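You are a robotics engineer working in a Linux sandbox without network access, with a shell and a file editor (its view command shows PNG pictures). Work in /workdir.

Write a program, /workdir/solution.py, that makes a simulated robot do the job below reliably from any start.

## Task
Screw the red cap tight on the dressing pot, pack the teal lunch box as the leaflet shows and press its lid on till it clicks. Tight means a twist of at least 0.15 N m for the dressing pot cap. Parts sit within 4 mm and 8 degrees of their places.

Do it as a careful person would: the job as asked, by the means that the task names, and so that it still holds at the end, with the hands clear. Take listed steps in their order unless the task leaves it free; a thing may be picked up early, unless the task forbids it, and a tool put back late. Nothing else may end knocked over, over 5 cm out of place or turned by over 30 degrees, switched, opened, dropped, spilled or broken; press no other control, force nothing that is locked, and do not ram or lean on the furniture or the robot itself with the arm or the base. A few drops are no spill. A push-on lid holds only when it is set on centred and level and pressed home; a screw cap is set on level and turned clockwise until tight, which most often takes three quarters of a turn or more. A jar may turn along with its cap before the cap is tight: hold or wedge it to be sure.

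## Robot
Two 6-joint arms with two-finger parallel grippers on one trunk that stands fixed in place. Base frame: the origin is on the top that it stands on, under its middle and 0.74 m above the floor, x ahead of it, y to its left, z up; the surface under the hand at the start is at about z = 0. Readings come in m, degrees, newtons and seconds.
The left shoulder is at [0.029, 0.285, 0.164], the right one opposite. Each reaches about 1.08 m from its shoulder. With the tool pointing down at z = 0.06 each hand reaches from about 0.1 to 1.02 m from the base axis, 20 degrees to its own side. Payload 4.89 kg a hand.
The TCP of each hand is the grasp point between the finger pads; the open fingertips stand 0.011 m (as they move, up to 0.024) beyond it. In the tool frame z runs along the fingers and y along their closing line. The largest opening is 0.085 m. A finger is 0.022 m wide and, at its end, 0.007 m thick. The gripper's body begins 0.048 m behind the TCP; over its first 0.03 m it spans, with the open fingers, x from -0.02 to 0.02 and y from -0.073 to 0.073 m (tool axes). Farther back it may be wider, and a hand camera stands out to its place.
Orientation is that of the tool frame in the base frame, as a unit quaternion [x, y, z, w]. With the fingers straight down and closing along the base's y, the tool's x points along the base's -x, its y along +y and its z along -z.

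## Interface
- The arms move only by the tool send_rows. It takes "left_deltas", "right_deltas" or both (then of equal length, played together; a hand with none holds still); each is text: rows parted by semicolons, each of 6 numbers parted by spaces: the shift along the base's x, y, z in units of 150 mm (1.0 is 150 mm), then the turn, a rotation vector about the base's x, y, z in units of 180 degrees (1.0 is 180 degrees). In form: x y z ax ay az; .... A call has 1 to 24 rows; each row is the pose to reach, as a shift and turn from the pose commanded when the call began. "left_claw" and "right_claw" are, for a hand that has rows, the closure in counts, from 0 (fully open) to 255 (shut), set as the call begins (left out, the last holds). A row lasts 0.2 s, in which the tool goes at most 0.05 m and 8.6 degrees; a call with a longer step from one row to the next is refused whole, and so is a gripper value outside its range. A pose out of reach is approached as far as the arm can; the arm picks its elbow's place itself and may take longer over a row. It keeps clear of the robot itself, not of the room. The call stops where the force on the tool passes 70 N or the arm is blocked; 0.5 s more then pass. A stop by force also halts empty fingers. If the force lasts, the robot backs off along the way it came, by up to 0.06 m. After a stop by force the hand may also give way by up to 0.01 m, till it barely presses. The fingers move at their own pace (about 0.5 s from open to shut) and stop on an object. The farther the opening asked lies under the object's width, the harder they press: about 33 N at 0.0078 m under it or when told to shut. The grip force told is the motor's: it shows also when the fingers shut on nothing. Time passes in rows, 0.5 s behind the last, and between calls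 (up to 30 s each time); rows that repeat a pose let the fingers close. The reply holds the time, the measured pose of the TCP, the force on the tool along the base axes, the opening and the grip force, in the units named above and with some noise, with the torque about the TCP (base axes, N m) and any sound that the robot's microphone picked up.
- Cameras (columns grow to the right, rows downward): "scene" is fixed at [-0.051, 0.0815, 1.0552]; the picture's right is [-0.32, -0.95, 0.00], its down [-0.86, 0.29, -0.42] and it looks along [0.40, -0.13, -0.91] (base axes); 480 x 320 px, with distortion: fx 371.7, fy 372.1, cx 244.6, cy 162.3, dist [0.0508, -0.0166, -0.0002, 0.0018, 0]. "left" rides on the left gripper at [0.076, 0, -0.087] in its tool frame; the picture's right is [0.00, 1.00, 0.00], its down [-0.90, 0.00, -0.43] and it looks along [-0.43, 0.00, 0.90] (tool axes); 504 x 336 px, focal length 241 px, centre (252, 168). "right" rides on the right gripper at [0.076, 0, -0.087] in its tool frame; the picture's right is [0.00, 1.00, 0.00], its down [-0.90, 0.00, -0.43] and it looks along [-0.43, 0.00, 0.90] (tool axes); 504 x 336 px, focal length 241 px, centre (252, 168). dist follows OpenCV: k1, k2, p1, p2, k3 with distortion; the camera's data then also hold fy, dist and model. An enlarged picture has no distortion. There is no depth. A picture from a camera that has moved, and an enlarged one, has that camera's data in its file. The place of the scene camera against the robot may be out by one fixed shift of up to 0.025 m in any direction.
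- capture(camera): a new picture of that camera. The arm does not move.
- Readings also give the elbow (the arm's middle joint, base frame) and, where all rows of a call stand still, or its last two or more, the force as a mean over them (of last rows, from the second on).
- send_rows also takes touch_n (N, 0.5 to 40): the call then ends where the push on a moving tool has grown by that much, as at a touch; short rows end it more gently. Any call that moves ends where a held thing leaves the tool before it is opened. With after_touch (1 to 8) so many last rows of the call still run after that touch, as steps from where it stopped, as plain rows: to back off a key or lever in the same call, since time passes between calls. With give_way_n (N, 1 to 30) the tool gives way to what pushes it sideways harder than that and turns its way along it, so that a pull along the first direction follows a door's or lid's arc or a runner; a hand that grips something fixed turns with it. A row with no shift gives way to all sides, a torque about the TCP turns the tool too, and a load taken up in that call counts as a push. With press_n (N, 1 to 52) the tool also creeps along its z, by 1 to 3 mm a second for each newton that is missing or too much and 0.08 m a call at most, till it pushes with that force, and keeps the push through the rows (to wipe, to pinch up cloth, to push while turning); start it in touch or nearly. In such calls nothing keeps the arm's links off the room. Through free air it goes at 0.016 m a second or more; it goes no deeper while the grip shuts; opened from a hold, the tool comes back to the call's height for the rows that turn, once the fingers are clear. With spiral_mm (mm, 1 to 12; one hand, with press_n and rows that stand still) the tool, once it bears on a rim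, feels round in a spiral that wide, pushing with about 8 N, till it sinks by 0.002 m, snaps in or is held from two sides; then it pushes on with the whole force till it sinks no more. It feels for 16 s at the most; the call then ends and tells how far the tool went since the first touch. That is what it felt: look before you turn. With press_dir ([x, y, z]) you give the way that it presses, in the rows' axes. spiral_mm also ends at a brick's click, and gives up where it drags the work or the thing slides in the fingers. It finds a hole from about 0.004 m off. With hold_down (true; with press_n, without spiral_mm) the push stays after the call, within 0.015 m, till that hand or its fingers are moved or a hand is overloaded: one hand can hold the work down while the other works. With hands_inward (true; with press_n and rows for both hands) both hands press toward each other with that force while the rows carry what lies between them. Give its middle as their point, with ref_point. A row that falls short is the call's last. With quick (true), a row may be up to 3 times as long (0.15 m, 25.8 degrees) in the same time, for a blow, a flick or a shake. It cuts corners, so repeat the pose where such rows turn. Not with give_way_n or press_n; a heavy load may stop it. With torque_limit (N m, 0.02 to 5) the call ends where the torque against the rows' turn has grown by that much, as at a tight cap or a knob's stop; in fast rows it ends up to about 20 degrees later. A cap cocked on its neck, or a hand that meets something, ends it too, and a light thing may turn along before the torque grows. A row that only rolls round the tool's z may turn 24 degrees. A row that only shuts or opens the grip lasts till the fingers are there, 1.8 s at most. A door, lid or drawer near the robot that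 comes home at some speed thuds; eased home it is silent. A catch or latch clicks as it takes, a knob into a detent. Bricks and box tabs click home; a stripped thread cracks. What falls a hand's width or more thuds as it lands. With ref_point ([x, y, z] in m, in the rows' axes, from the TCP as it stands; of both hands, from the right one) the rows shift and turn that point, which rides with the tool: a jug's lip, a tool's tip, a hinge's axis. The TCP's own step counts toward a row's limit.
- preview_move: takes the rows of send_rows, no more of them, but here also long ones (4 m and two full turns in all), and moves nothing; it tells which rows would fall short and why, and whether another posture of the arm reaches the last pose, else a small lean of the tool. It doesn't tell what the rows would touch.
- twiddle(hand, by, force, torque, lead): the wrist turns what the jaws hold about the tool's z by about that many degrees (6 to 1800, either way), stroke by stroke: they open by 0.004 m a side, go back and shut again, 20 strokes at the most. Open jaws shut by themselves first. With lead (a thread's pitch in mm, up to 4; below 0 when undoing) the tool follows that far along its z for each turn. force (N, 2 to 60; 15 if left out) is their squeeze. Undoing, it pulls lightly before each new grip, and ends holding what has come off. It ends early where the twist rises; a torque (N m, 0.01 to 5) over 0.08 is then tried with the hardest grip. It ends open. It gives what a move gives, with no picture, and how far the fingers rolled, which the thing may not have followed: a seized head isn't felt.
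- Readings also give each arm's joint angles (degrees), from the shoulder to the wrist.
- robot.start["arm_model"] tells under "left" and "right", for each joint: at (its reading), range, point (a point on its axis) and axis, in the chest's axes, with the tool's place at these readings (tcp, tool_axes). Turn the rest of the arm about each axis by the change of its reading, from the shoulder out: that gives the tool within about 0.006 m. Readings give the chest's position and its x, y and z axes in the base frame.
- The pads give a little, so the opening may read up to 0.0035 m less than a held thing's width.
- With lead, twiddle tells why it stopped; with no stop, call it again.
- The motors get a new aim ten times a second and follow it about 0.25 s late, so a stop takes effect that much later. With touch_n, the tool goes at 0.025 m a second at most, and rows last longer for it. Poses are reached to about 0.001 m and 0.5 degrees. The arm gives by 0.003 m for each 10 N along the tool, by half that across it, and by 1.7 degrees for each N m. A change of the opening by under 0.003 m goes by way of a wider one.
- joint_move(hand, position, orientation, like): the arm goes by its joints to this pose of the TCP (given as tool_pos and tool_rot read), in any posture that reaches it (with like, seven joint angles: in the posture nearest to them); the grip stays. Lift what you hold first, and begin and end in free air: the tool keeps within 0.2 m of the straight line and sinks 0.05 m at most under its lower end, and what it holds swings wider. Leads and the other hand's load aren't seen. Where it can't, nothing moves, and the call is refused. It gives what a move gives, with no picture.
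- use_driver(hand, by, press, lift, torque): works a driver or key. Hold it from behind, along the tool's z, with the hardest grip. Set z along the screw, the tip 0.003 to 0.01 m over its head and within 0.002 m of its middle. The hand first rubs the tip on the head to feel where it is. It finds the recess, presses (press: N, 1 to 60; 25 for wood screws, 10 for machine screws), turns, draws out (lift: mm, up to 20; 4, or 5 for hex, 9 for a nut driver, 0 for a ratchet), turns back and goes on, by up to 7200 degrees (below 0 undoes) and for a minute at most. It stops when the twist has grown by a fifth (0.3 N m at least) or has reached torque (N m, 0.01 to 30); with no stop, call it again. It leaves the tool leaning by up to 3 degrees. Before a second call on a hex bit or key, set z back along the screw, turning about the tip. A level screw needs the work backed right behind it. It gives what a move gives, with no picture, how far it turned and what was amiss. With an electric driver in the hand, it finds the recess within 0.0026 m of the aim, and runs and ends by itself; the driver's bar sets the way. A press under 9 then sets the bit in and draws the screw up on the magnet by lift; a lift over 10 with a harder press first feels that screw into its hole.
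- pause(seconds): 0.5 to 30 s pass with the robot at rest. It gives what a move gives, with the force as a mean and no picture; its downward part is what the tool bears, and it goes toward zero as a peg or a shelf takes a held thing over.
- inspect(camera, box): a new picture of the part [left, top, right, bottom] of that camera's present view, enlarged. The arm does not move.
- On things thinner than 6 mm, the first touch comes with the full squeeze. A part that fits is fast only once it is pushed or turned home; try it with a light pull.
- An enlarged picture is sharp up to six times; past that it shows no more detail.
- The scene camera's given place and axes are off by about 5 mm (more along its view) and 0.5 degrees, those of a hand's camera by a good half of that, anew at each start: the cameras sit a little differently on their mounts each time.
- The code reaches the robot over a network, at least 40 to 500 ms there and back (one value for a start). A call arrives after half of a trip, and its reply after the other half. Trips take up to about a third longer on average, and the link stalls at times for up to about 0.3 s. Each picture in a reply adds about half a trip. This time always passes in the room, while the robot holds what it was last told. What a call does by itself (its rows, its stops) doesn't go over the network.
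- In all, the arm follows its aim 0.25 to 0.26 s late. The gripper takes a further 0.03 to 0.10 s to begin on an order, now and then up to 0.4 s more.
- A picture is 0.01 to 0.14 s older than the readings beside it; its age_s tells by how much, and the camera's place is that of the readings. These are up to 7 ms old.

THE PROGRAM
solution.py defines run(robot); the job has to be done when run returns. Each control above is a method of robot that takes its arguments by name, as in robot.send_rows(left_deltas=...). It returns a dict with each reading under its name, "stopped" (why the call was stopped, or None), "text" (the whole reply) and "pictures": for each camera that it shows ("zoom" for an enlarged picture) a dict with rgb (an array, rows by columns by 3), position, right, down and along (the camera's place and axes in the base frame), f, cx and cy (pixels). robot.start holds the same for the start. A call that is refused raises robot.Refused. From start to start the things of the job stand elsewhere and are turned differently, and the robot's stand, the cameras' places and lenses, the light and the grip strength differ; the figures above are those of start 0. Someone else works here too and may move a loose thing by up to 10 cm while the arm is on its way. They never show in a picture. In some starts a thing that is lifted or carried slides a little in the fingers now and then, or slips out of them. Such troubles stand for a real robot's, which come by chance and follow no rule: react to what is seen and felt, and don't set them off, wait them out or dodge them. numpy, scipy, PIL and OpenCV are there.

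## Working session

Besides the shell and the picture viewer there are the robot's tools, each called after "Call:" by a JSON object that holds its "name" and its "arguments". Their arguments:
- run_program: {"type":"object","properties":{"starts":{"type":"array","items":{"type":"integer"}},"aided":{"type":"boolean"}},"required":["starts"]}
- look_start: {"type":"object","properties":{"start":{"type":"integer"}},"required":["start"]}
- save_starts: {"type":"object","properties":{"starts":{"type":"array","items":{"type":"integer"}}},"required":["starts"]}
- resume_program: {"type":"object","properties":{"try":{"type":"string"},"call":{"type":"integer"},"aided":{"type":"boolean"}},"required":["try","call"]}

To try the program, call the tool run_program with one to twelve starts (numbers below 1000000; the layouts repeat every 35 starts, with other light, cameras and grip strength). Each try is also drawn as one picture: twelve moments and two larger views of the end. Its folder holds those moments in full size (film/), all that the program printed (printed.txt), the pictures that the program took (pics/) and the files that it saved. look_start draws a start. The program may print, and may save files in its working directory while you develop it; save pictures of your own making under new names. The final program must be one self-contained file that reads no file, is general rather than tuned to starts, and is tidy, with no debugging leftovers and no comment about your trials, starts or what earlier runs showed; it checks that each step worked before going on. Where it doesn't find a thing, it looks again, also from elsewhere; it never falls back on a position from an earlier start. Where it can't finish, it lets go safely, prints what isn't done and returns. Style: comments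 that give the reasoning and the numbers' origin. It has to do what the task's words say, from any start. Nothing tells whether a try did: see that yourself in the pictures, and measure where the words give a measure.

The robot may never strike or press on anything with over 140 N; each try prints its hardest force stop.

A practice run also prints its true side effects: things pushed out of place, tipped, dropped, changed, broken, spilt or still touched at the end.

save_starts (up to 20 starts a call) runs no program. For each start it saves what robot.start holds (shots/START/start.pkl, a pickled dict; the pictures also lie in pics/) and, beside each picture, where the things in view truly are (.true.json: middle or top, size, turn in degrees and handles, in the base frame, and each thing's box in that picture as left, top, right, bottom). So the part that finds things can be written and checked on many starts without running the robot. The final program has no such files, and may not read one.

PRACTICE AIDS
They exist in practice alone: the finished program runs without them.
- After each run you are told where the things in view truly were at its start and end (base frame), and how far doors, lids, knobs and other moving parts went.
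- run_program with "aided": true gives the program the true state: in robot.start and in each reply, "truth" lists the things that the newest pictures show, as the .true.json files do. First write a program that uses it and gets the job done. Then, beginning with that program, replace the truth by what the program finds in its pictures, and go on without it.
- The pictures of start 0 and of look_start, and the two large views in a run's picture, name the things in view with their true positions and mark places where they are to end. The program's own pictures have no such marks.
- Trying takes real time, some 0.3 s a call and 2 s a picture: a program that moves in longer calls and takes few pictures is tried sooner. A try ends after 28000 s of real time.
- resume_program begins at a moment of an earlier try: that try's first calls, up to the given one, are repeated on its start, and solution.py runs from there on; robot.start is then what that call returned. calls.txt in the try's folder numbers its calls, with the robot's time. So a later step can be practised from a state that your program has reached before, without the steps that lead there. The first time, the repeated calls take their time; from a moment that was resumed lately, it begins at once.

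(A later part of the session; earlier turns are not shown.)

```bash
cd /workdir && cat src/40_body.py src/45_table.py src/50_hand.py
```

```text
# ---------------------------------------------------------------------------------------------
# The robot's body: joint angles for a tool pose, and balls that fill its links

# Link sizes from robot.start["arm_model"].  The left arm is the mirror image of the right one.
ARM_FOOT = np.array([0.06, -0.42, 0.0])
SHOULDER_HEIGHT, UPPER_ARM, FOREARM, WRIST_LINK, WRIST_TO_TCP = 0.164, 0.425, 0.392, 0.100, 0.242
UPPER_ARM_OFFSET, FOREARM_OFFSET, WRIST_OFFSET = 0.138, 0.007, 0.134
# The joints' ranges, less a few degrees; joint 5 also keeps off its singular ends, and the
# elbow off the stretched arm.
JOINT_LOW = np.array([-165, -90, 14, -60, 20, -170])
JOINT_HIGH = np.array([165, 107, 160, 268, 160, 170])
MIRROR = {'right': np.array([1.0, 1.0, 1.0]), 'left': np.array([1.0, -1.0, 1.0])}
FULL_OPENING = 0.085


def chain(start, end, radius, count):
    """Balls (x, y, z, radius) in a row; the ends may be arrays of points."""
    start, end = np.broadcast_arrays(np.asarray(start, float), np.asarray(end, float))
    share = np.linspace(0, 1, count)[:, None]
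    centres = start[..., None, :] * (1 - share) + end[..., None, :] * share
    return np.concatenate([centres, np.full(centres.shape[:-1] + (1,), radius)], -1)


# The camera mast between the arms (foot, bracket, pole, head), triangulated from scene pictures.
MAST = np.vstack([chain([0, 0, 0.02], [0, 0, 0.07], 0.052, 2),
                  chain([0.05, 0, 0.11], [-0.1, 0, 0.11], 0.032, 6),
                  chain([0, 0, 0.12], [-0.167, 0, 0.77], 0.022, 22),
                  chain([-0.15, -0.04, 0.87], [-0.15, 0.04, 0.87], 0.08, 2)])


def arm_foot_balls(side):
    foot = ARM_FOOT * MIRROR[side]
    return np.vstack([chain(foot, foot, 0.078, 1), chain(foot + Z * 0.05, foot + Z * 0.18, 0.064, 4)])


def fingertip(opening):
    """How far the fingertips stand beyond the TCP.  Each finger swings on a 57.5 mm link, which
    gives the stated 11 mm when open and 24 mm when nearly shut."""
    return 0.011 - 0.044 + np.sqrt(0.0575 ** 2 - (opening / 2 - 0.0057) ** 2)


def gripper_balls(opening):
    """The gripper and its camera in the tool frame, from the stated sizes."""
    half, tip = opening / 2, fingertip(opening)
    balls = [chain([0, 0, -0.14], [0, 0, -0.09], 0.041, 3),
             chain([0.05, 0, -0.105], [0.08, 0, -0.1], 0.028, 2)]
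    for s in (-1, 1):
        # Each finger: (depth behind the tip, distance out from the pad's face, radius).
        for depth, out, radius in ((0.004, 0.0035, 0.004), (0.012, 0.004, 0.0045),
                                   (0.022, 0.006, 0.007), (0.035, 0.010, 0.011)):
            reach = 0.011 - radius
            balls.append(chain([-reach, s * (half + out), tip - depth],
                               [reach, s * (half + out), tip - depth], radius, 3 if reach > 0.005 else 2))
        balls.append(chain([0, s * (half + 0.017), tip - 0.053],
                           [0, s * (half / 2 + 0.03), tip - 0.095], 0.017, 3))
    return np.vstack(balls)


def place_balls(poses, balls):
    """Balls given in the tool frame, at each of the tool's poses."""
    centres = np.einsum('nij,bj->nbi', poses[:, :3, :3], balls[:, :3]) + poses[:, None, :3, 3]
    return np.concatenate([centres, np.broadcast_to(balls[:, 3:], centres.shape[:2] + (1,))], -1)


def solve_arm(side, poses):
    """Closed-form joint angles of the elbow-up posture that the arms start in, for an array of
    tool poses.  Returns (angles, in reach, balls of the upper arm, balls of forearm and wrist)."""
    mirror = MIRROR[side]
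    tool_x, tool_z = poses[:, :3, 0] * mirror, poses[:, :3, 2] * mirror
    wrist = poses[:, :3, 3] * mirror - WRIST_TO_TCP * tool_z
    from_foot = wrist - ARM_FOOT
    radius = np.hypot(from_foot[:, 0], from_foot[:, 1])
    pan = (np.arctan2(from_foot[:, 1], from_foot[:, 0])
           - np.arcsin(np.clip(WRIST_OFFSET / (radius + 1e-9), 0, 1)))
    ahead = np.stack([np.cos(pan), np.sin(pan), 0 * pan], 1)
    inward = np.cross(Z, ahead)
    link = unit(np.cross(tool_z, inward))
    wrist_root = wrist - WRIST_LINK * link
    out, up = ((wrist_root - ARM_FOOT) * ahead).sum(1), wrist_root[:, 2] - SHOULDER_HEIGHT
    bend = np.arccos(np.clip((out ** 2 + up ** 2 - UPPER_ARM ** 2 - FOREARM ** 2)
                             / (2 * UPPER_ARM * FOREARM), -1, 1))
    lift = np.arctan2(out, up) - np.arctan2(FOREARM * np.sin(bend), UPPER_ARM + FOREARM * np.cos(bend))
    pitch = lift + bend + np.arctan2(link[:, 2], (link * ahead).sum(1))
    swing = np.arccos(np.clip((tool_z * inward).sum(1), -1, 1))
    roll = np.arctan2(-(tool_x * np.cross(tool_z, link)).sum(1), -(tool_x * link).sum(1))
    angles = np.degrees(np.stack([pan, lift, bend, pitch, swing, roll], 1))
    in_reach = (radius > WRIST_OFFSET + 0.02) & ((angles > JOINT_LOW) & (angles < JOINT_HIGH)).all(1)

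    hub = ARM_FOOT + Z * SHOULDER_HEIGHT
    rise = UPPER_ARM * (np.sin(lift)[:, None] * ahead + np.cos(lift)[:, None] * Z)
    shoulder = hub + UPPER_ARM_OFFSET * inward
    elbow = hub + rise + FOREARM_OFFSET * inward
    forearm_end = wrist_root - (WRIST_OFFSET - FOREARM_OFFSET) * inward
    upper = np.concatenate([chain(hub + 0.06 * inward, shoulder + 0.015 * inward, 0.063, 3),
                            chain(shoulder, shoulder + rise, 0.054, 10),
                            chain(shoulder + rise + 0.015 * inward, elbow, 0.062, 4)], 1)
    lower = np.concatenate([chain(elbow, forearm_end, 0.044, 10)[:, 2:],
                            chain(forearm_end - 0.02 * inward, wrist_root, 0.045, 4),
                            chain(wrist_root - 0.02 * link, wrist, 0.045, 4),
                            chain(wrist - 0.02 * tool_z, wrist + 0.08 * tool_z, 0.044, 4)], 1)
    mirror = np.append(mirror, 1)
    return angles, in_reach, upper * mirror, lower * mirror


def ball_gap(a, b):
    """For each pose, the least air between two sets of balls."""
    b = b if b.ndim == 3 else b[None]
    squares = ((a[..., :3] ** 2).sum(-1)[:, :, None] + (b[..., :3] ** 2).sum(-1)[:, None]
               - 2 * a[..., :3] @ b[..., :3].transpose(0, 2, 1))
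    return (np.sqrt(np.maximum(squares, 0)) - a[:, :, None, 3] - b[:, None, :, 3]).min((1, 2))


def block_gap(balls, pose, half_size):
    """For each pose, the least air between balls and a block with its middle at the given pose."""
    beyond = np.abs(apply(inverse(pose), balls[..., :3])) - half_size
    distance = np.linalg.norm(np.maximum(beyond, 0), axis=-1) + np.minimum(beyond.max(-1), 0)
    return (distance - balls[..., 3]).min(-1)


# ---------------------------------------------------------------------------------------------
# What is known of the table

CLUTTER = 0.066     # no loose thing stands higher than the box; the hands travel above this


class Table:
    """The poses of the things as last seen."""

    def __init__(self):
        self.poses = {}
        self.packed = []

    def place_of(self, part, pose=None):
        """A part's place in the box; of its look-alike turns, the one nearest to a pose (its own)."""
        place = self.poses[BOX] @ shift(PLACES[part])
        yaw = yaw_of(inverse(place) @ (self.poses[part] if pose is None else pose))
        return place @ turn(Z * (np.round(yaw * part.turns / 360) * 360 / part.turns if part.turns else yaw))

    def move_box(self, pose):
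        for part in self.packed:
            self.poses[part] = pose @ inverse(self.poses[BOX]) @ self.poses[part]
        self.poses[BOX] = pose

    @property
    def leaflet_foot(self):
        """The leaflet marks the table's middle.  Until it is found, the room counts as small."""
        return self.poses[LEAFLET][:3, 3] if LEAFLET in self.poses else np.array([0.46, -0.1, 0])

    def wall_gap(self, balls):
        """The window is 0.23 m behind the leaflet's foot, and a wall 0.64 m to its left."""
        x, y, _ = self.leaflet_foot
        return (np.minimum(x + 0.23 - balls[..., 0], y + 0.64 - balls[..., 1]) - balls[..., 3]).min(-1)

    def thing_gap(self, balls, skip=(), floor=CLUTTER):
        """For each pose, the least air between the balls and the things, or a floor at some height."""
        gaps = (balls[..., 2] - balls[..., 3]).min(-1) - floor
        for part, pose in self.poses.items():
            if part not in skip and (floor < CLUTTER or apply(pose, part.corners)[:, 2].max() > CLUTTER + 0.002):
                for low, high in part.blocks:
                    gaps = np.minimum(gaps, block_gap(balls, pose @ shift((low + high) / 2), (high - low) / 2))
        return gaps

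    def free_places(self, part, hand, rest):
        """Flat, free places where the part can rest in the given way and the hand has ample room:
        their poses, and a cost for each that grows as they get tight."""
        x, y, _ = self.leaflet_foot
        spots = np.array(list(itertools.product(np.arange(0.2, x + 0.05, 0.02), y + np.arange(-0.5, 0.51, 0.02), [0.0])))
        reach = np.linalg.norm(spots - hand.foot, axis=1)
        spots = spots[(reach > 0.3) & (reach < 0.62) & (np.linalg.norm(spots, axis=1) > 0.25)
                      & ((spots[:, 0] < x - 0.07) | (np.abs(spots[:, 1] - y) > 0.33))]
        lying = rest @ shift(-part.middle)
        lying[2, 3] -= apply(lying, part.hull)[:, 2].min()
        poses = np.array([turn(Z * yaw) @ lying for yaw in range(0, 360, 30)])[None].repeat(len(spots), 0)
        poses[..., :3, 3] += spots[:, None]
        poses = poses.reshape(-1, 4, 4)
        outline = place_balls(poses, np.insert(part.corners, 3, 0, axis=1))
        # A place lies either well off the boards or well within the grey one.
        inside = np.abs(apply(inverse(self.poses[GREY_BOARD]), outline[..., :3])[..., :2])
        on_board = (inside < GREY_BOARD.size[:2] / 2 - 0.012).all((1, 2))
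        poses[on_board, 2, 3] += BOARD_TOP
        balls = place_balls(poses, part.balls)
        flattened = balls * [1, 1, 0, 1]
        edge = np.min([block_gap(flattened, self.poses[board], board.size / 2) for board in BOARDS], 0)
        air = np.minimum(self.thing_gap(balls, (part, *BOARDS), -1),
                         block_gap(flattened, self.poses[BOX], BOX.size / 2))
        good = (air > 0.012) & (on_board | (edge > 0.014))
        return poses[good], 100 * (0.06 - air[good]).clip(0)


# ---------------------------------------------------------------------------------------------
# Moving a hand

ROW_STEP, ROW_TURN = 0.04, 7.5      # a row may go 0.05 m and 8.6 degrees; this leaves a reserve
# The robot refuses poses nearer to its own links than about this (found with preview_move).
SELF_MARGIN, MAST_MARGIN = 0.036, 0.014
ARM_MARGIN = 0.03                   # air to the other arm
WAY_MARGIN = 0.02                   # air to the things on the table while travelling


def subdivide(poses, step, angle):
    """Poses along straight legs through the given ones, at most a step and an angle apart."""
    result = []
    for start, end in zip(poses, poses[1:]):
        distance, rotation = gap(start, end)
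        count = max(1, int(np.ceil(max(distance / step, rotation / angle))))
        result += [blend(start, end, (k + 1) / count) for k in range(count)]
    return np.array(result)


class Hand:
    """One arm with its gripper and camera."""

    def __init__(self, cell, side):
        self.cell, self.side = cell, side
        self.foot = ARM_FOOT * MIRROR[side]
        self.mount = np.eye(4)      # how the camera sits differently from its stated place
        self.gains = None           # the camera's colour balance
        self.load = None            # the part in the fingers ...
        self.load_pose = None       # ... its pose in the tool frame ...
        self.grip = None            # ... and the opening that it was taken with

    def read(self, name):
        return np.array(self.cell.reading[f'{self.side}_{name}'], float)

    @property
    def pose(self):
        pose = shift(self.read('tool_pos'))
        pose[:3, :3] = Rotation.from_quat(self.read('tool_rot')).as_matrix()
        return pose

    @property
    def opening(self):
        return float(self.read('opening'))

    @property
    def other(self):
        return self.cell.hands['left' if self.side == 'right' else 'right']

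    # -- room to move

    def tool_balls(self):
        balls = gripper_balls(self.opening)
        if self.load is not None:
            carried = place_balls(self.load_pose[None], self.load.balls)[0]
            balls = np.vstack([balls, carried])
        return balls

    def balls(self, poses, bare=False):
        _, _, upper, lower = solve_arm(self.side, poses)
        tool = gripper_balls(self.opening) if bare else self.tool_balls()
        return np.concatenate([upper, lower, place_balls(poses, tool)], 1)

    def air(self, poses, opening=None, skip=(), floor=CLUTTER):
        """For each pose: the air left over against the robot and the room, and the air to the
        table and its things.  The other arm's moving links are not counted: it can give way.
        With an opening given, the hand counts as empty."""
        _, in_reach, upper, lower = solve_arm(self.side, poses)
        tool = place_balls(poses, self.tool_balls() if opening is None else gripper_balls(opening))
        outer = np.concatenate([lower, tool], 1)
        whole = np.concatenate([upper, outer], 1)
        own = np.minimum(ball_gap(outer, np.vstack([arm_foot_balls(side) for side in MIRROR])),
                         ball_gap(outer[:, 12:], upper[:, :13]))
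        near = np.minimum(ball_gap(whole, MAST), ball_gap(tool, lower[:, :8]) - 0.01)
        body = np.min([own - SELF_MARGIN, near - MAST_MARGIN, self.cell.table.wall_gap(whole)], 0)
        return np.where(in_reach, body, -1.0), self.cell.table.thing_gap(outer, skip, floor)

    def describe(self, pose):
        """A pose as (bearing from the arm's foot, distance from it, height, yaw, lean x, lean y).
        Blending these swings the hand round its foot and keeps what it holds as level as it is."""
        offset = pose[:3, 3] - self.foot
        upright = pose @ turn(Y * 180)
        yaw = np.degrees(np.arctan2(upright[1, 0] - upright[0, 1], upright[0, 0] + upright[1, 1]))
        lean = turn_between(np.eye(4), turn(-Z * yaw) @ upright)
        return np.array([np.degrees(np.arctan2(offset[1], offset[0])), np.hypot(*offset[:2]),
                         offset[2], yaw, lean[0], lean[1]])

    def compose(self, values):
        bearing, distance, height, yaw = values[:4]
        point = self.foot + [distance * np.cos(np.radians(bearing)), distance * np.sin(np.radians(bearing)), height]
        return shift(point) @ turn(Z * yaw) @ turn([values[4], values[5], 0]) @ turn(Y * 180)

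    def routes(self, goal):
        """Ways to the goal that are clear of everything but the other arm, the plainest first."""
        start = self.pose
        first, last = self.describe(start), self.describe(goal)
        # Of the two ways round, the tool has to turn the one that keeps the last joint in range.
        joints = solve_arm(self.side, np.array([start, goal]))[0]
        expected = MIRROR[self.side][1] * ((joints[1, 0] - joints[0, 0]) - (joints[1, 5] - joints[0, 5]))
        last[3] += 360 * np.round((first[3] + expected - last[3]) / 360)
        body, things = self.air(np.array([start, goal]))
        least_body, least_things = min(0, body.min()) - 0.002, min(WAY_MARGIN, things.min()) - 0.002

        def changed(values, distance=None, height=None):
            values = values.copy()
            values[1] = values[1] if distance is None else distance
            values[2] = values[2] if height is None else max(values[2], height)
            return values

        for height, distance in itertools.product((None, 0.16, 0.22, 0.30, 0.40), (None, 0.42, 0.32, 0.52)):
            stops = [first, changed(first, None, height)]
            if distance is not None:
                swung = changed(last, distance, height)
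                swung[3:] = first[3:] + [last[0] - first[0], 0, 0]
                stops += [changed(first, distance, height), (swung + changed(last, distance, height)) / 2,
                          changed(last, distance, height)]
            stops += [changed(last, None, height), last]
            way = []
            for a, b in zip(stops, stops[1:]):
                coarse = np.array([self.compose(a + (b - a) * s) for s in np.linspace(0, 1, 9)])
                steps = np.array([gap(p, q) for p, q in zip(coarse, coarse[1:])]) / [ROW_STEP, ROW_TURN]
                count = int(np.ceil(8 * steps.max() - 1e-3))
                way += [self.compose(a + (b - a) * (k + 1) / count) for k in range(count)]
            way = np.array(way or [goal])
            body, things = self.air(way)
            if body.min() >= least_body and things.min() >= least_things:
                yield way

    def clear_of(self, balls):
        return ball_gap(self.balls(self.pose[None]), balls.reshape(-1, 4))[0] > ARM_MARGIN

    def give_way(self, wanted):
        """Leave the room that the given balls fill.  Returns whether that could be done."""
        wanted = wanted.reshape(-1, 4)
        if self.clear_of(wanted):
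            return True
        inward = MIRROR[self.side][1]
        parks = np.array([self.compose([bearing * inward, distance, height, (bearing - 20) * inward, 0, 0])
                          for bearing in range(-60, 121, 20) for distance in (0.28, 0.4)
                          for height in (0.25, 0.4, 0.6)])
        body, things = self.air(parks)
        air = np.array([ball_gap(balls[None], wanted)[0] for balls in self.balls(parks)])
        cost = np.array([gap(self.pose, park)[0] for park in parks]) - 4 * np.minimum(air, 0.12)
        other = self.other.balls(self.other.pose[None])
        now = ball_gap(self.balls(self.pose[None]), other)[0]
        for k in np.argsort(cost):
            if body[k] > 0 and things[k] > WAY_MARGIN and air[k] > ARM_MARGIN:
                for way in self.routes(parks[k]):
                    if ball_gap(self.balls(way), other).min() > min(ARM_MARGIN, now) - 0.002:
                        self.follow(way)
                        return True
        return False

    # -- motion

    def send(self, rows, closure=None, **options):
        """One call of send_rows through the given poses.  The rows count from the commanded pose,
        which differs from the read one by a nearly steady 1 to 3 mm; counting them from the read
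        pose cancels that."""
        start = self.pose
        text = ';'.join(' '.join(f'{v:.5f}' for v in np.append((row[:3, 3] - start[:3, 3]) / 0.15,
                                                             turn_between(start, row) / 180))
                        for row in rows)
        if closure is not None:
            options[f'{self.side}_claw'] = int(closure)
        try:
            self.cell.reading = self.cell.robot.send_rows(**{f'{self.side}_deltas': text}, **options)
        except self.cell.robot.Refused as refusal:
            raise Trouble(f'a move was refused: {refusal}') from None
        for hand in (self, self.other):
            if hand.load and hand.opening < hand.grip / 2:
                raise Trouble(f'the {hand.let_go().name} slipped out of the fingers')
        return self.cell.reading['stopped']

    def take(self, part, pose):
        """Note that the fingers hold the part that lay at a pose; they have centred it."""
        self.load, self.load_pose = part, inverse(self.pose) @ pose
        self.load_pose[1, 3] -= apply(self.load_pose, part.middle)[1]
        self.cell.table.poses.pop(part, None)

    def let_go(self):
        """Note that the load is no longer held.  Returns it."""
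        part, self.load = self.load, None
        self.cell.table.poses[part] = self.pose @ self.load_pose
        return part

    def follow(self, way, step=ROW_STEP, angle=ROW_TURN):
        """Move through free air along the given poses, and check that the hand got there."""
        rows = subdivide([self.pose] + list(way), step * 1.1, angle * 1.1)
        for piece in np.array_split(rows, int(np.ceil(len(rows) / 21))):   # under half a turn a call
            stopped = self.send(piece)
            if stopped or gap(self.pose, piece[-1])[0] > 0.01:
                raise NoWay(f'the {self.side} hand did not get through: {stopped or "it fell short"}')

    def go(self, goal, then=(), other_stays=False):
        """Travel to a pose.  The other arm first clears the way, and the poses that follow it."""
        for way in itertools.islice(self.routes(goal), 20 if other_stays else 4):
            wanted = self.balls(np.array(list(way[::-2]) + list(then)))
            if self.other.clear_of(wanted) if other_stays else self.other.give_way(wanted):
                return self.follow(way)
        raise NoWay(f'there is no clear way for the {self.side} hand')

    def settle(self, goal):
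        """Take out the last millimetre by short moves, which the arm makes truly."""
        for _ in range(3):
            distance, angle = gap(self.pose, goal)
            if distance < 0.0003 and angle < 0.2:
                break
            self.follow([goal])

    def feel(self, goal, force=4):
        """Move straight to a pose, gently.  Returns whether a touch ended the move."""
        return self.send(subdivide([self.pose, goal], max(0.004, gap(self.pose, goal)[0] / 23), 2), touch_n=force) is not None

    def ease(self, force):
        """End a push.  It has left the arm's aim 0.3 mm deeper for each newton than the tool is."""
        self.send([self.pose @ shift(-Z * 0.0003 * force)])

    def raised(self, pose):
        """The pose, lifted if need be so that the hand and its load are clear above the clutter."""
        balls = place_balls(pose[None], self.tool_balls())[0]
        return shift(Z * max(0, CLUTTER + WAY_MARGIN + 0.002 - (balls[:, 2] - balls[:, 3]).min())) @ pose

    def withdraw(self):
        """Get up out of the clutter; empty fingers first go back along their own line."""
        if gap(self.pose, self.raised(self.pose))[0] > 0.003:
            back = self.pose if self.load else self.pose @ shift(-Z * 0.035)
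            self.follow([back, self.raised(back)], step=0.02)

    def set_opening(self, opening):
        self.send([self.pose], closure=np.clip(round(255 * (1 - opening / FULL_OPENING)), 0, 255))

    def grasp(self, width):
        """Shut the fingers and check that they hold something of the given width."""
        self.set_opening(0)
        self.grip = self.opening
        if not max(width - 0.005, width / 2) < self.grip < width + 0.004:
            raise Trouble(f'the fingers shut to {self.grip * 1000:.0f} mm instead of {width * 1000:.0f} mm')

    # -- pictures

    def picture(self, points=None):
        """A new picture of this hand's camera, enlarged round the given points if there are any."""
        if points is not None:
            pixels = View(self).project(points)
            low, high = pixels.min(0), pixels.max(0)
            # The enlargement keeps the 3:2 shape, and shows nothing more beyond six times.
            half = max(1.1 * (high - low)[0] / 2 + 6, 1.5 * (1.1 * (high - low)[1] / 2 + 6), 42)
            if half < 230:
                half = np.array([half, half / 1.5])
                middle = np.clip((low + high) / 2, half, PICTURE_SIZE - half)
                box = [int(round(v)) for v in np.append(middle - half, middle + half)]
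                return View(self, self.cell.robot.inspect(camera=self.side, box=box)['pictures']['zoom'])
        return View(self, self.cell.robot.capture(camera=self.side)['pictures'][self.side])

    def viewpoints(self, point, distance, skip=()):
        """Clear poses from which the camera sees the point above the fingers, with the direction
        from the point to the camera for each."""
        poses = []
        for yaw, lean in itertools.product(range(0, 360, 20), (13, 0, -15, -30)):
            pose = pointing_down([0, 0, 0], yaw, lean)
            pose[:3, 3] = point - apply(pose, CAMERA[:3, 3] + distance * SIGHT)
            poses.append(pose)
        poses = np.array(poses)
        body, things = self.air(poses)
        cameras = (poses @ CAMERA)[:, :3, 3]
        sight = chain(point + (cameras - point) * 0.1, point + (cameras - point) * 0.7, 0.02, 8)
        fixed = np.vstack([MAST, arm_foot_balls('left'), arm_foot_balls('right')])
        free = np.minimum(ball_gap(sight, solve_arm(self.side, poses)[2]), ball_gap(sight, fixed))
        good = (body > 0.005) & (things > WAY_MARGIN) & (free > 0)
        hidden = self.cell.table.thing_gap(sight, skip, -1) < 0
        if (good & ~hidden).sum() >= 6:
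            good &= ~hidden
        return poses[good], unit(cameras - point)[good]

    def effort(self, pose):
        """About how many rows the way to a pose takes."""
        joints = solve_arm(self.side, np.array([self.pose, pose]))[0]
        return max(gap(self.pose, pose)[0] / ROW_STEP, np.abs(joints[1] - joints[0]).max() / ROW_TURN)

    def look_from(self, pose, point):
        """Go to a viewpoint, with the other arm out of the line of sight too."""
        self.go(pose)
        self.other.give_way(chain(point, (pose @ CAMERA)[:3, 3], 0.03, 8))
```

```bash
cd /workdir && cat src/60_search.py src/70_handle.py
```

```text
# ---------------------------------------------------------------------------------------------
# Finding things

GOOD_FIT = 0.62     # a true fit finds 0.8 or more of the edges in sight, a false one under half
LOOSE_PARTS = (LID, ICE, SALAD, FORK, CHICKPEAS, POT, CAP)


class Cell:
    """The robot, and what it knows of its table."""

    def __init__(self, robot):
        self.robot, self.reading = robot, robot.start
        self.table = Table()
        self.hands = {side: Hand(self, side) for side in MIRROR}
        self.setbacks = 0
        self.dice = np.random.default_rng(0)

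    def whim(self, count=None):
        """Noise for the costs of choices.  It grows with each setback, so that a step is not
        tried in the same way again."""
        return self.dice.normal(0, 1e-6 + 2.0 * min(self.setbacks, 3), count)

    def look_at(self, point, distance, wish, skip=(), hands=None):
        """Bring an empty hand's camera to a distance from a point, and return that hand.
        wish gives the cost of a tool pose and its direction from the point."""
        options = []
        for hand in hands or [hand for hand in self.hands.values() if not hand.load]:
            for pose, direction in zip(*hand.viewpoints(point, distance, skip)):
                cost = hand.effort(pose) + 60 * np.linalg.norm(point - hand.foot) + wish(pose, direction)
                options.append((cost + self.whim(), hand, pose))
        for _, hand, pose in sorted(options, key=lambda option: option[0])[:8]:
            try:
                hand.look_from(pose, point)
                return hand
            except NoWay:
                continue
        raise Trouble('no camera can get a view of the place')

    def explore(self):
        """Map the table, calibrate the cameras on the box and measure every part."""
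        # The hands begin over the leaflet, whose top is 0.27 m high.
        for hand in self.hands.values():
            hand.follow([shift(Z * max(0, 0.36 - hand.pose[2, 3])) @ hand.pose])
        views = []
        for point, yaw, lean in (([0.32, -0.24, 0.38], 0, 22), ([0.30, -0.30, 0.33], 100, 5)):
            for side, hand in self.hands.items():
                hand.go(pointing_down(point * MIRROR[side] + Z * 0.02 * self.setbacks, yaw * MIRROR[side][1], lean))
            views += [hand.picture() for hand in self.hands.values()]

        def note(part, pose):
            for known in [self.table.poses] + [view.things for view in views if part not in BOARDS]:
                known[part] = pose

        note(LEAFLET, spot(LEAFLET, views, ([0.5, 0], [0.1, 0.25]), np.arange(-6, 7, 2))[0][1] @ turn(Y * LEAFLET_LEAN))
        for board, side in zip(BOARDS, ('right', 'left')):
            note(board, spot(board, views, ([0.33, -0.3 * MIRROR[side][1]], [0.2, 0.25]), np.arange(-15, 16, 3))[0][1]
                 @ shift(-Z * board.base))
        for part in LOOSE_PARTS + (BOX,):
            note(part, spot(part, views)[0][1])
        for hand in self.hands.values():
            self.calibrate(hand)
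        for part in LOOSE_PARTS:
            self.locate(part)

    def calibrate(self, hand):
        """Find how the hand's camera sits, from pictures of the box that differ in yaw, distance
        and slant: the box stands flat on the table, and must come out the same in all of them."""
        box, views = self.table.poses[BOX], []
        for distance, slant in ((0.34, 0), (0.26, 0), (0.30, 28), (0.28, 0)):
            def wish(pose, direction):
                return (2 * abs(angle_between(direction, Z) - slant)
                        + sum(0.6 * max(0, 75 - gap(view.stated, pose @ CAMERA)[1]) for view in views))

            self.look_at(apply(box, Z * BOX.size[2]), distance, wish, (BOX,), [hand])
            if not views:
                box = spot(BOX, [hand.picture()], (box[:2, 3], [0.13, 0.13]))[0][1]
            views.append(hand.picture(BOX.around(box, 0.012)))
        box = max((Fit(BOX, views, box @ turn(Z * yaw), ON_THE_TABLE) for yaw in (0, 180)), key=lambda fit: fit.share).pose
        hand.mount = np.eye(4)
        Fit(BOX, views, box, ON_THE_TABLE, hand=hand)
        # Only the long divider tells the box's two ends apart.
        fit = max((Fit(BOX, views, box @ turn(Z * yaw), ON_THE_TABLE) for yaw in (0, 180)), key=lambda fit: fit.share)
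        hand.mount = np.eye(4)
        fit = Fit(BOX, views, fit.pose, ON_THE_TABLE, hand=hand)
        if fit.shares.min() < GOOD_FIT:
            hand.mount = np.eye(4)
            raise Trouble('the pictures of the box do not agree')
        self.table.poses[BOX] = fit.pose

    def overview(self):
        """New pictures that cover the whole table."""
        def wish(_, direction):
            return 0.5 * angle_between(direction, Z) + 6 * self.dice.normal()

        middle = self.table.leaflet_foot[1]
        return [self.look_at(np.array([x, y, 0]), 0.42, wish).picture()
                for x, y in ((0.35, middle - 0.35), (0.1, -0.2), (0.35, middle), (0.1, 0.2), (0.35, middle + 0.35))]

    def examine(self, part, point):
        """Measure a part near a point from two sides.  Returns the fit, or None if it is not there."""
        views, points = [], []

        def wish(_, direction):
            return (0.4 * abs(angle_between(direction, Z) - 22)
                    + sum(2 * max(0, 32 - angle_between(direction, view.camera[:3, 3] - point)) for view in views))

        for reach in (0.13, 0.05):      # someone may have moved it by 0.1 m
            hand = self.look_at(point, 0.18 + 0.8 * part.radius, wish, (part,))
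            score, pose = spot(part, [hand.picture()], (point[:2], [reach, reach]))[0]
            if score < 0.15:
                return None
            point = apply(pose, Z * part.pattern_height)
            views.append(hand.picture(part.around(pose, 0.008)))
            points.append(point)
        middle = meeting_point(views, points) + part.middle - Z * part.pattern_height
        return best_fit(part, views, middle, yaw_of(pose))

    def locate(self, part):
        """Measure where a part lies now: near where it was last seen, or else anywhere on the table."""
        for search in range(3):
            if search == 0 and part in self.table.poses:
                leads = [self.table.poses[part]]
            else:
                leads = [pose for score, pose in spot(part, self.overview()) if score > 0.2]
            for pose in leads:
                for _ in range(2):
                    point = apply(pose, part.middle)
                    fit = self.examine(part, np.append(point[:2], min(point[2], CLUTTER)))
                    if fit is None:
                        break
                    if fit.share > GOOD_FIT and fit.shares.min() > 0.45 and fit.doubt[:3].max() < 0.0015:
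                        self.table.poses[part] = fit.pose
                        return fit.pose
                    pose = fit.pose if fit.share > 0.3 else pose
        raise Trouble(f'the {part.name} is nowhere to be seen')

    def look_into_box(self, parts):
        """Measure the box and parts that should sit in it.  Returns the fit of each."""
        box, views = self.table.poses[BOX], []
        point = apply(box, np.mean([PLACES[part] + part.middle for part in parts], 0))

        def wish(_, direction):
            return (abs(angle_between(direction, Z) - 13)
                    + sum(2 * max(0, 22 - angle_between(direction, view.camera[:3, 3] - point)) for view in views))

        for _ in range(2):
            views.append(self.look_at(point, 0.27, wish, (BOX, *PLACES)).picture(BOX.around(box)))
        if LID not in parts:
            fit = Fit(BOX, views, box, ON_THE_TABLE)
            if fit.share < GOOD_FIT:
                raise Trouble('the box is not where it was')
            self.table.move_box(fit.pose)
        return [Fit(part, views, self.table.place_of(part), FREE, FAR_REACH[2:]) for part in parts]


# ---------------------------------------------------------------------------------------------
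# Taking things up and setting them down

PAD = 0.008         # the pads bear on a thing about this far behind the fingertips
STEEPEST = 52       # the tool leans no more than this near the table

# pose: the part's, as one of its look-alike turns.  grasp: the tool's pose in that frame.
Plan = namedtuple('Plan', 'cost hand part pose grasp width opening goal', defaults=[None])


def pinch_pose(yaw, width, tips, slide=0.0, lean=0.0):
    """The tool's pose in a part's frame; leaning, it keeps the finger's lower corner at the tips' height."""
    height = tips + PAD * abs(np.cos(np.radians(lean))) + 0.011 * abs(np.sin(np.radians(lean)))
    return (turn(Z * yaw) @ pointing_down([slide, 0, height], 0, lean)) @ shift(Z * (PAD - fingertip(width)))


def above(tool, opening):
    """Tool poses drawn back along their own line till the empty hand is above the clutter."""
    balls = place_balls(tool, gripper_balls(opening))
    rise = np.maximum(CLUTTER + WAY_MARGIN + 0.002 - (balls[..., 2] - balls[..., 3]).min(1), 0.04)
    tool = tool.copy()
    tool[:, :3, 3] -= tool[:, :3, 2] * (rise / np.maximum(-tool[:, 2, 2], 0.5))[:, None]
    return tool


def find_grasps(cell, part, square):
    """The clear ways to take a part where it lies, the best first.  A square grasp is the one
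    straight from its top that it is packed by."""
    pose = cell.table.poses[part]
    if not part.turns and tilt_of(pose) > 3:
        level = apply(inverse(pose), pose[:3, 3] + np.cross(Z, pose[:3, 2]))
        pose = pose @ turn(Z * np.degrees(np.arctan2(-level[0], level[1])))
    poses = [pose @ turn(Z * angle) for angle in range(0, 360, 360 // part.turns if part.turns else 15)]
    plans = []
    for rank, (yaw, width, tips, slides) in enumerate(part.pinches[:1] if square else part.pinches):
        options = [(0.06 * abs(lean) + 150 * abs(slide) + rank, pose, pinch_pose(yaw + back, width, tips, slide, lean))
                   for pose in poses for back in ((0, 180) if part.turns == 1 else (0,)) for slide in slides
                   for lean in ([0] if square else range(-180, 180, 15))]
        tools = np.array([pose @ grasp for _, pose, grasp in options])
        # Fingers that close up or down a slope would push the part over before they meet it.
        steep = (-tools[:, 2, 2] > np.cos(np.radians(STEEPEST))) & (np.abs(tools[:, 2, 1]) < 0.42)
        options, tools = list(itertools.compress(options, steep)), tools[steep]
        for hand, play in itertools.product(cell.hands.values(), (0.024, 0.014, 0.008) if options else ()):
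            opening = min(width + play, FULL_OPENING)
            high = above(tools, opening)
            checks = [hand.air(tools, width, (part,), 0), hand.air(tools, opening, (part,), 0),
                      hand.air(shift(Z * 0.085) @ tools, width, (part,), 0)]
            checks += [hand.air(tools + (high - tools) * share, opening, (part,), 0) for share in (0.25, 0.5, 1)]
            body, things = np.min(checks, 0)
            costs = (cell.whim(len(tools)) - 120 * play - 100 * np.minimum(body, 0.03) - 400 * np.minimum(things, 0.006)
                     + 8 * np.linalg.norm(tools[:, :3, 3] - hand.foot, axis=1) + 6 * np.abs(tools[:, 2, 1]))
            plans += [Plan(options[k][0] + costs[k], hand, part, *options[k][1:], width, opening)
                      for k in np.flatnonzero((body > 0) & (things > 0.0005))]
    return sorted(plans, key=lambda plan: plan.cost)


def choose_goal(hand, grasp, goals, costs, release=None):
    """Of some poses for a part, the cheapest that the hand can bring it to: (cost, pose), or None.
    release: (part, opening), if the opened fingers are to be checked against the things there."""
    tools = goals @ grasp
    order = np.flatnonzero(-tools[:, 2, 2] > np.cos(np.radians(STEEPEST)))
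    order = order[np.argsort(costs[order])[:300]]
    if not len(order):
        return None
    tools, (part, opening) = tools[order], release or (None, 0.05)
    (body, things), high = hand.air(tools, opening, (part,), 0), hand.air(above(tools, opening), opening)
    body = np.min([body, high[0], hand.air(shift(Z * 0.085) @ tools, opening)[0]], 0)
    good = (body > 0.002) & (high[1] > 0.01) & ((things > 0.0005) | (release is None))
    totals = np.where(good, costs[order] - 100 * np.minimum(body, 0.03), np.inf)
    return (totals.min(), goals[order[totals.argmin()]]) if good.any() else None


def choose_free_place(cell, hand, part, grasp, opening, rest, near, places):
    """A free place close to a point for a part held by a grasp; places keeps the lists made so far."""
    if hand not in places:
        goals, costs = cell.table.free_places(part, hand, turn(rest))
        places[hand] = goals, costs + 12 * np.linalg.norm(goals[:, :3, 3] - near, axis=1) + cell.whim(len(goals)) / 3
    return choose_goal(hand, grasp, *places[hand], (part, opening))


def ways_to_rest(part):
    """Upright; failing that on its side, from where the next move can stand it up."""
    return [0 * Z] + [rest for rest in part.topples if abs(rest).max() == 90]


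def best_plan(plans, goal_for):
    """The cheapest of the first few grasps that have a goal, or None."""
    found = []
    for plan in plans[:400]:
        if goal := goal_for(plan):
            found.append(plan._replace(cost=plan.cost + goal[0], goal=goal[1]))
        if len(found) == 10:
            break
    return min(found, key=lambda plan: plan.cost, default=None)


def pick(cell, plan):
    """Take a part up, after a last look from right above it."""
    hand, part = plan.hand, plan.part
    hand.set_opening(plan.opening)
    hand.go(above((plan.pose @ plan.grasp)[None], plan.opening)[0], then=[plan.pose @ plan.grasp])
    fit = Fit(part, [hand.picture(part.around(plan.pose, 0.012))], plan.pose, spreads(0.003, 0.003, 1e-4, 0.1, 0.1, 2), FAR_REACH[2:])
    if fit.share < 0.5 or gap(fit.pose, plan.pose)[0] > 0.005:
        raise Trouble(f'the {part.name} has moved')
    tool = fit.pose @ plan.grasp
    hand.settle(above(tool[None], plan.opening)[0])
    if hand.feel(tool, 5) and gap(hand.pose, tool)[0] > 0.003:
        raise Trouble(f'the fingers met something on their way to the {part.name}')
    hand.grasp(plan.width)
    hand.take(part, fit.pose)
    hand.withdraw()


def measure_load(hand, views=()):
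    """Measure how the part lies in the fingers: it may have slid or swung about the pads."""
    part, guess = hand.load, hand.pose @ hand.load_pose
    views = [hand.picture(part.around(guess, 0.012)), *views]
    pads = hand.pose @ shift(Z * (fingertip(hand.opening) - PAD))
    best = Fit(part, views, guess, IN_THE_FINGERS, FAR_REACH[2:], pads)
    for swing in (0, -15, 15, -30, 30):
        if best.share < 0.75:
            fit = Fit(part, views, pads @ turn(Y * swing) @ inverse(pads) @ guess, 2 * IN_THE_FINGERS, FAR_REACH, pads)
            best = fit if fit.share > best.share + 0.05 else best
    if best.share < 0.5:
        raise Trouble(f'the {part.name} does not lie in the fingers as it should')
    hand.load_pose = inverse(hand.pose) @ best.pose


def squared(load_pose):
    """The pose of a round part in the fingers, turned about its axis to face as its pinch does."""
    closing = load_pose[1, :3]
    return load_pose @ turn(Z * np.degrees(np.arctan2(-closing[0], closing[1])))


def release(hand, play):
    """Open the fingers by a little, and leave."""
    hand.set_opening(hand.opening + play)
    hand.let_go()
    hand.withdraw()


def set_down(hand, goal):
    """Lower the load from above a free place until it touches, and let go."""
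    tool = goal @ inverse(hand.load_pose)
    hand.settle(hand.raised(tool))
    hand.feel(shift(-Z * 0.012) @ tool)
    release(hand, 0.014)


def set_aside(cell, hand):
    """Put what the hand holds on a free place nearby."""
    part = hand.load
    hand.withdraw()
    try:
        measure_load(hand)
    except Trouble:
        pass        # the touch will still find the table
    for rest in ways_to_rest(part):
        if goal := choose_free_place(cell, hand, part, inverse(hand.load_pose), hand.opening + 0.014, rest, hand.pose[:3, 3], {}):
            hand.go(hand.raised(goal[1] @ inverse(hand.load_pose)))
            return set_down(hand, goal[1])
    raise Trouble(f'there is no free place for the {part.name}')


def relocate(cell, part, near):
    """Move a part that has toppled, or that no hand can take squarely, to a flat and roomy place."""
    grasps = find_grasps(cell, part, square=False)
    for rest in ways_to_rest(part):
        places = {}
        plan = best_plan(grasps, lambda plan: choose_free_place(
            cell, plan.hand, part, plan.grasp, plan.width + 0.014, rest, near, places))
        if plan:
            pick(cell, plan)
            plan.hand.go(plan.hand.raised(plan.goal @ plan.grasp))
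            measure_load(plan.hand)
            set_down(plan.hand, plan.goal)
            return cell.locate(part)
    raise Trouble(f'no hand can take the {part.name} where it lies')


def fetch(cell, part, goal_for, near):
    """Take a part squarely, by a grasp that has a goal; move it first if there is none."""
    for _ in range(4):
        if plan := best_plan(find_grasps(cell, part, square=True), goal_for):
            pick(cell, plan)
            return plan
        relocate(cell, part, near)
    raise Trouble(f'the {part.name} cannot be taken squarely')
```

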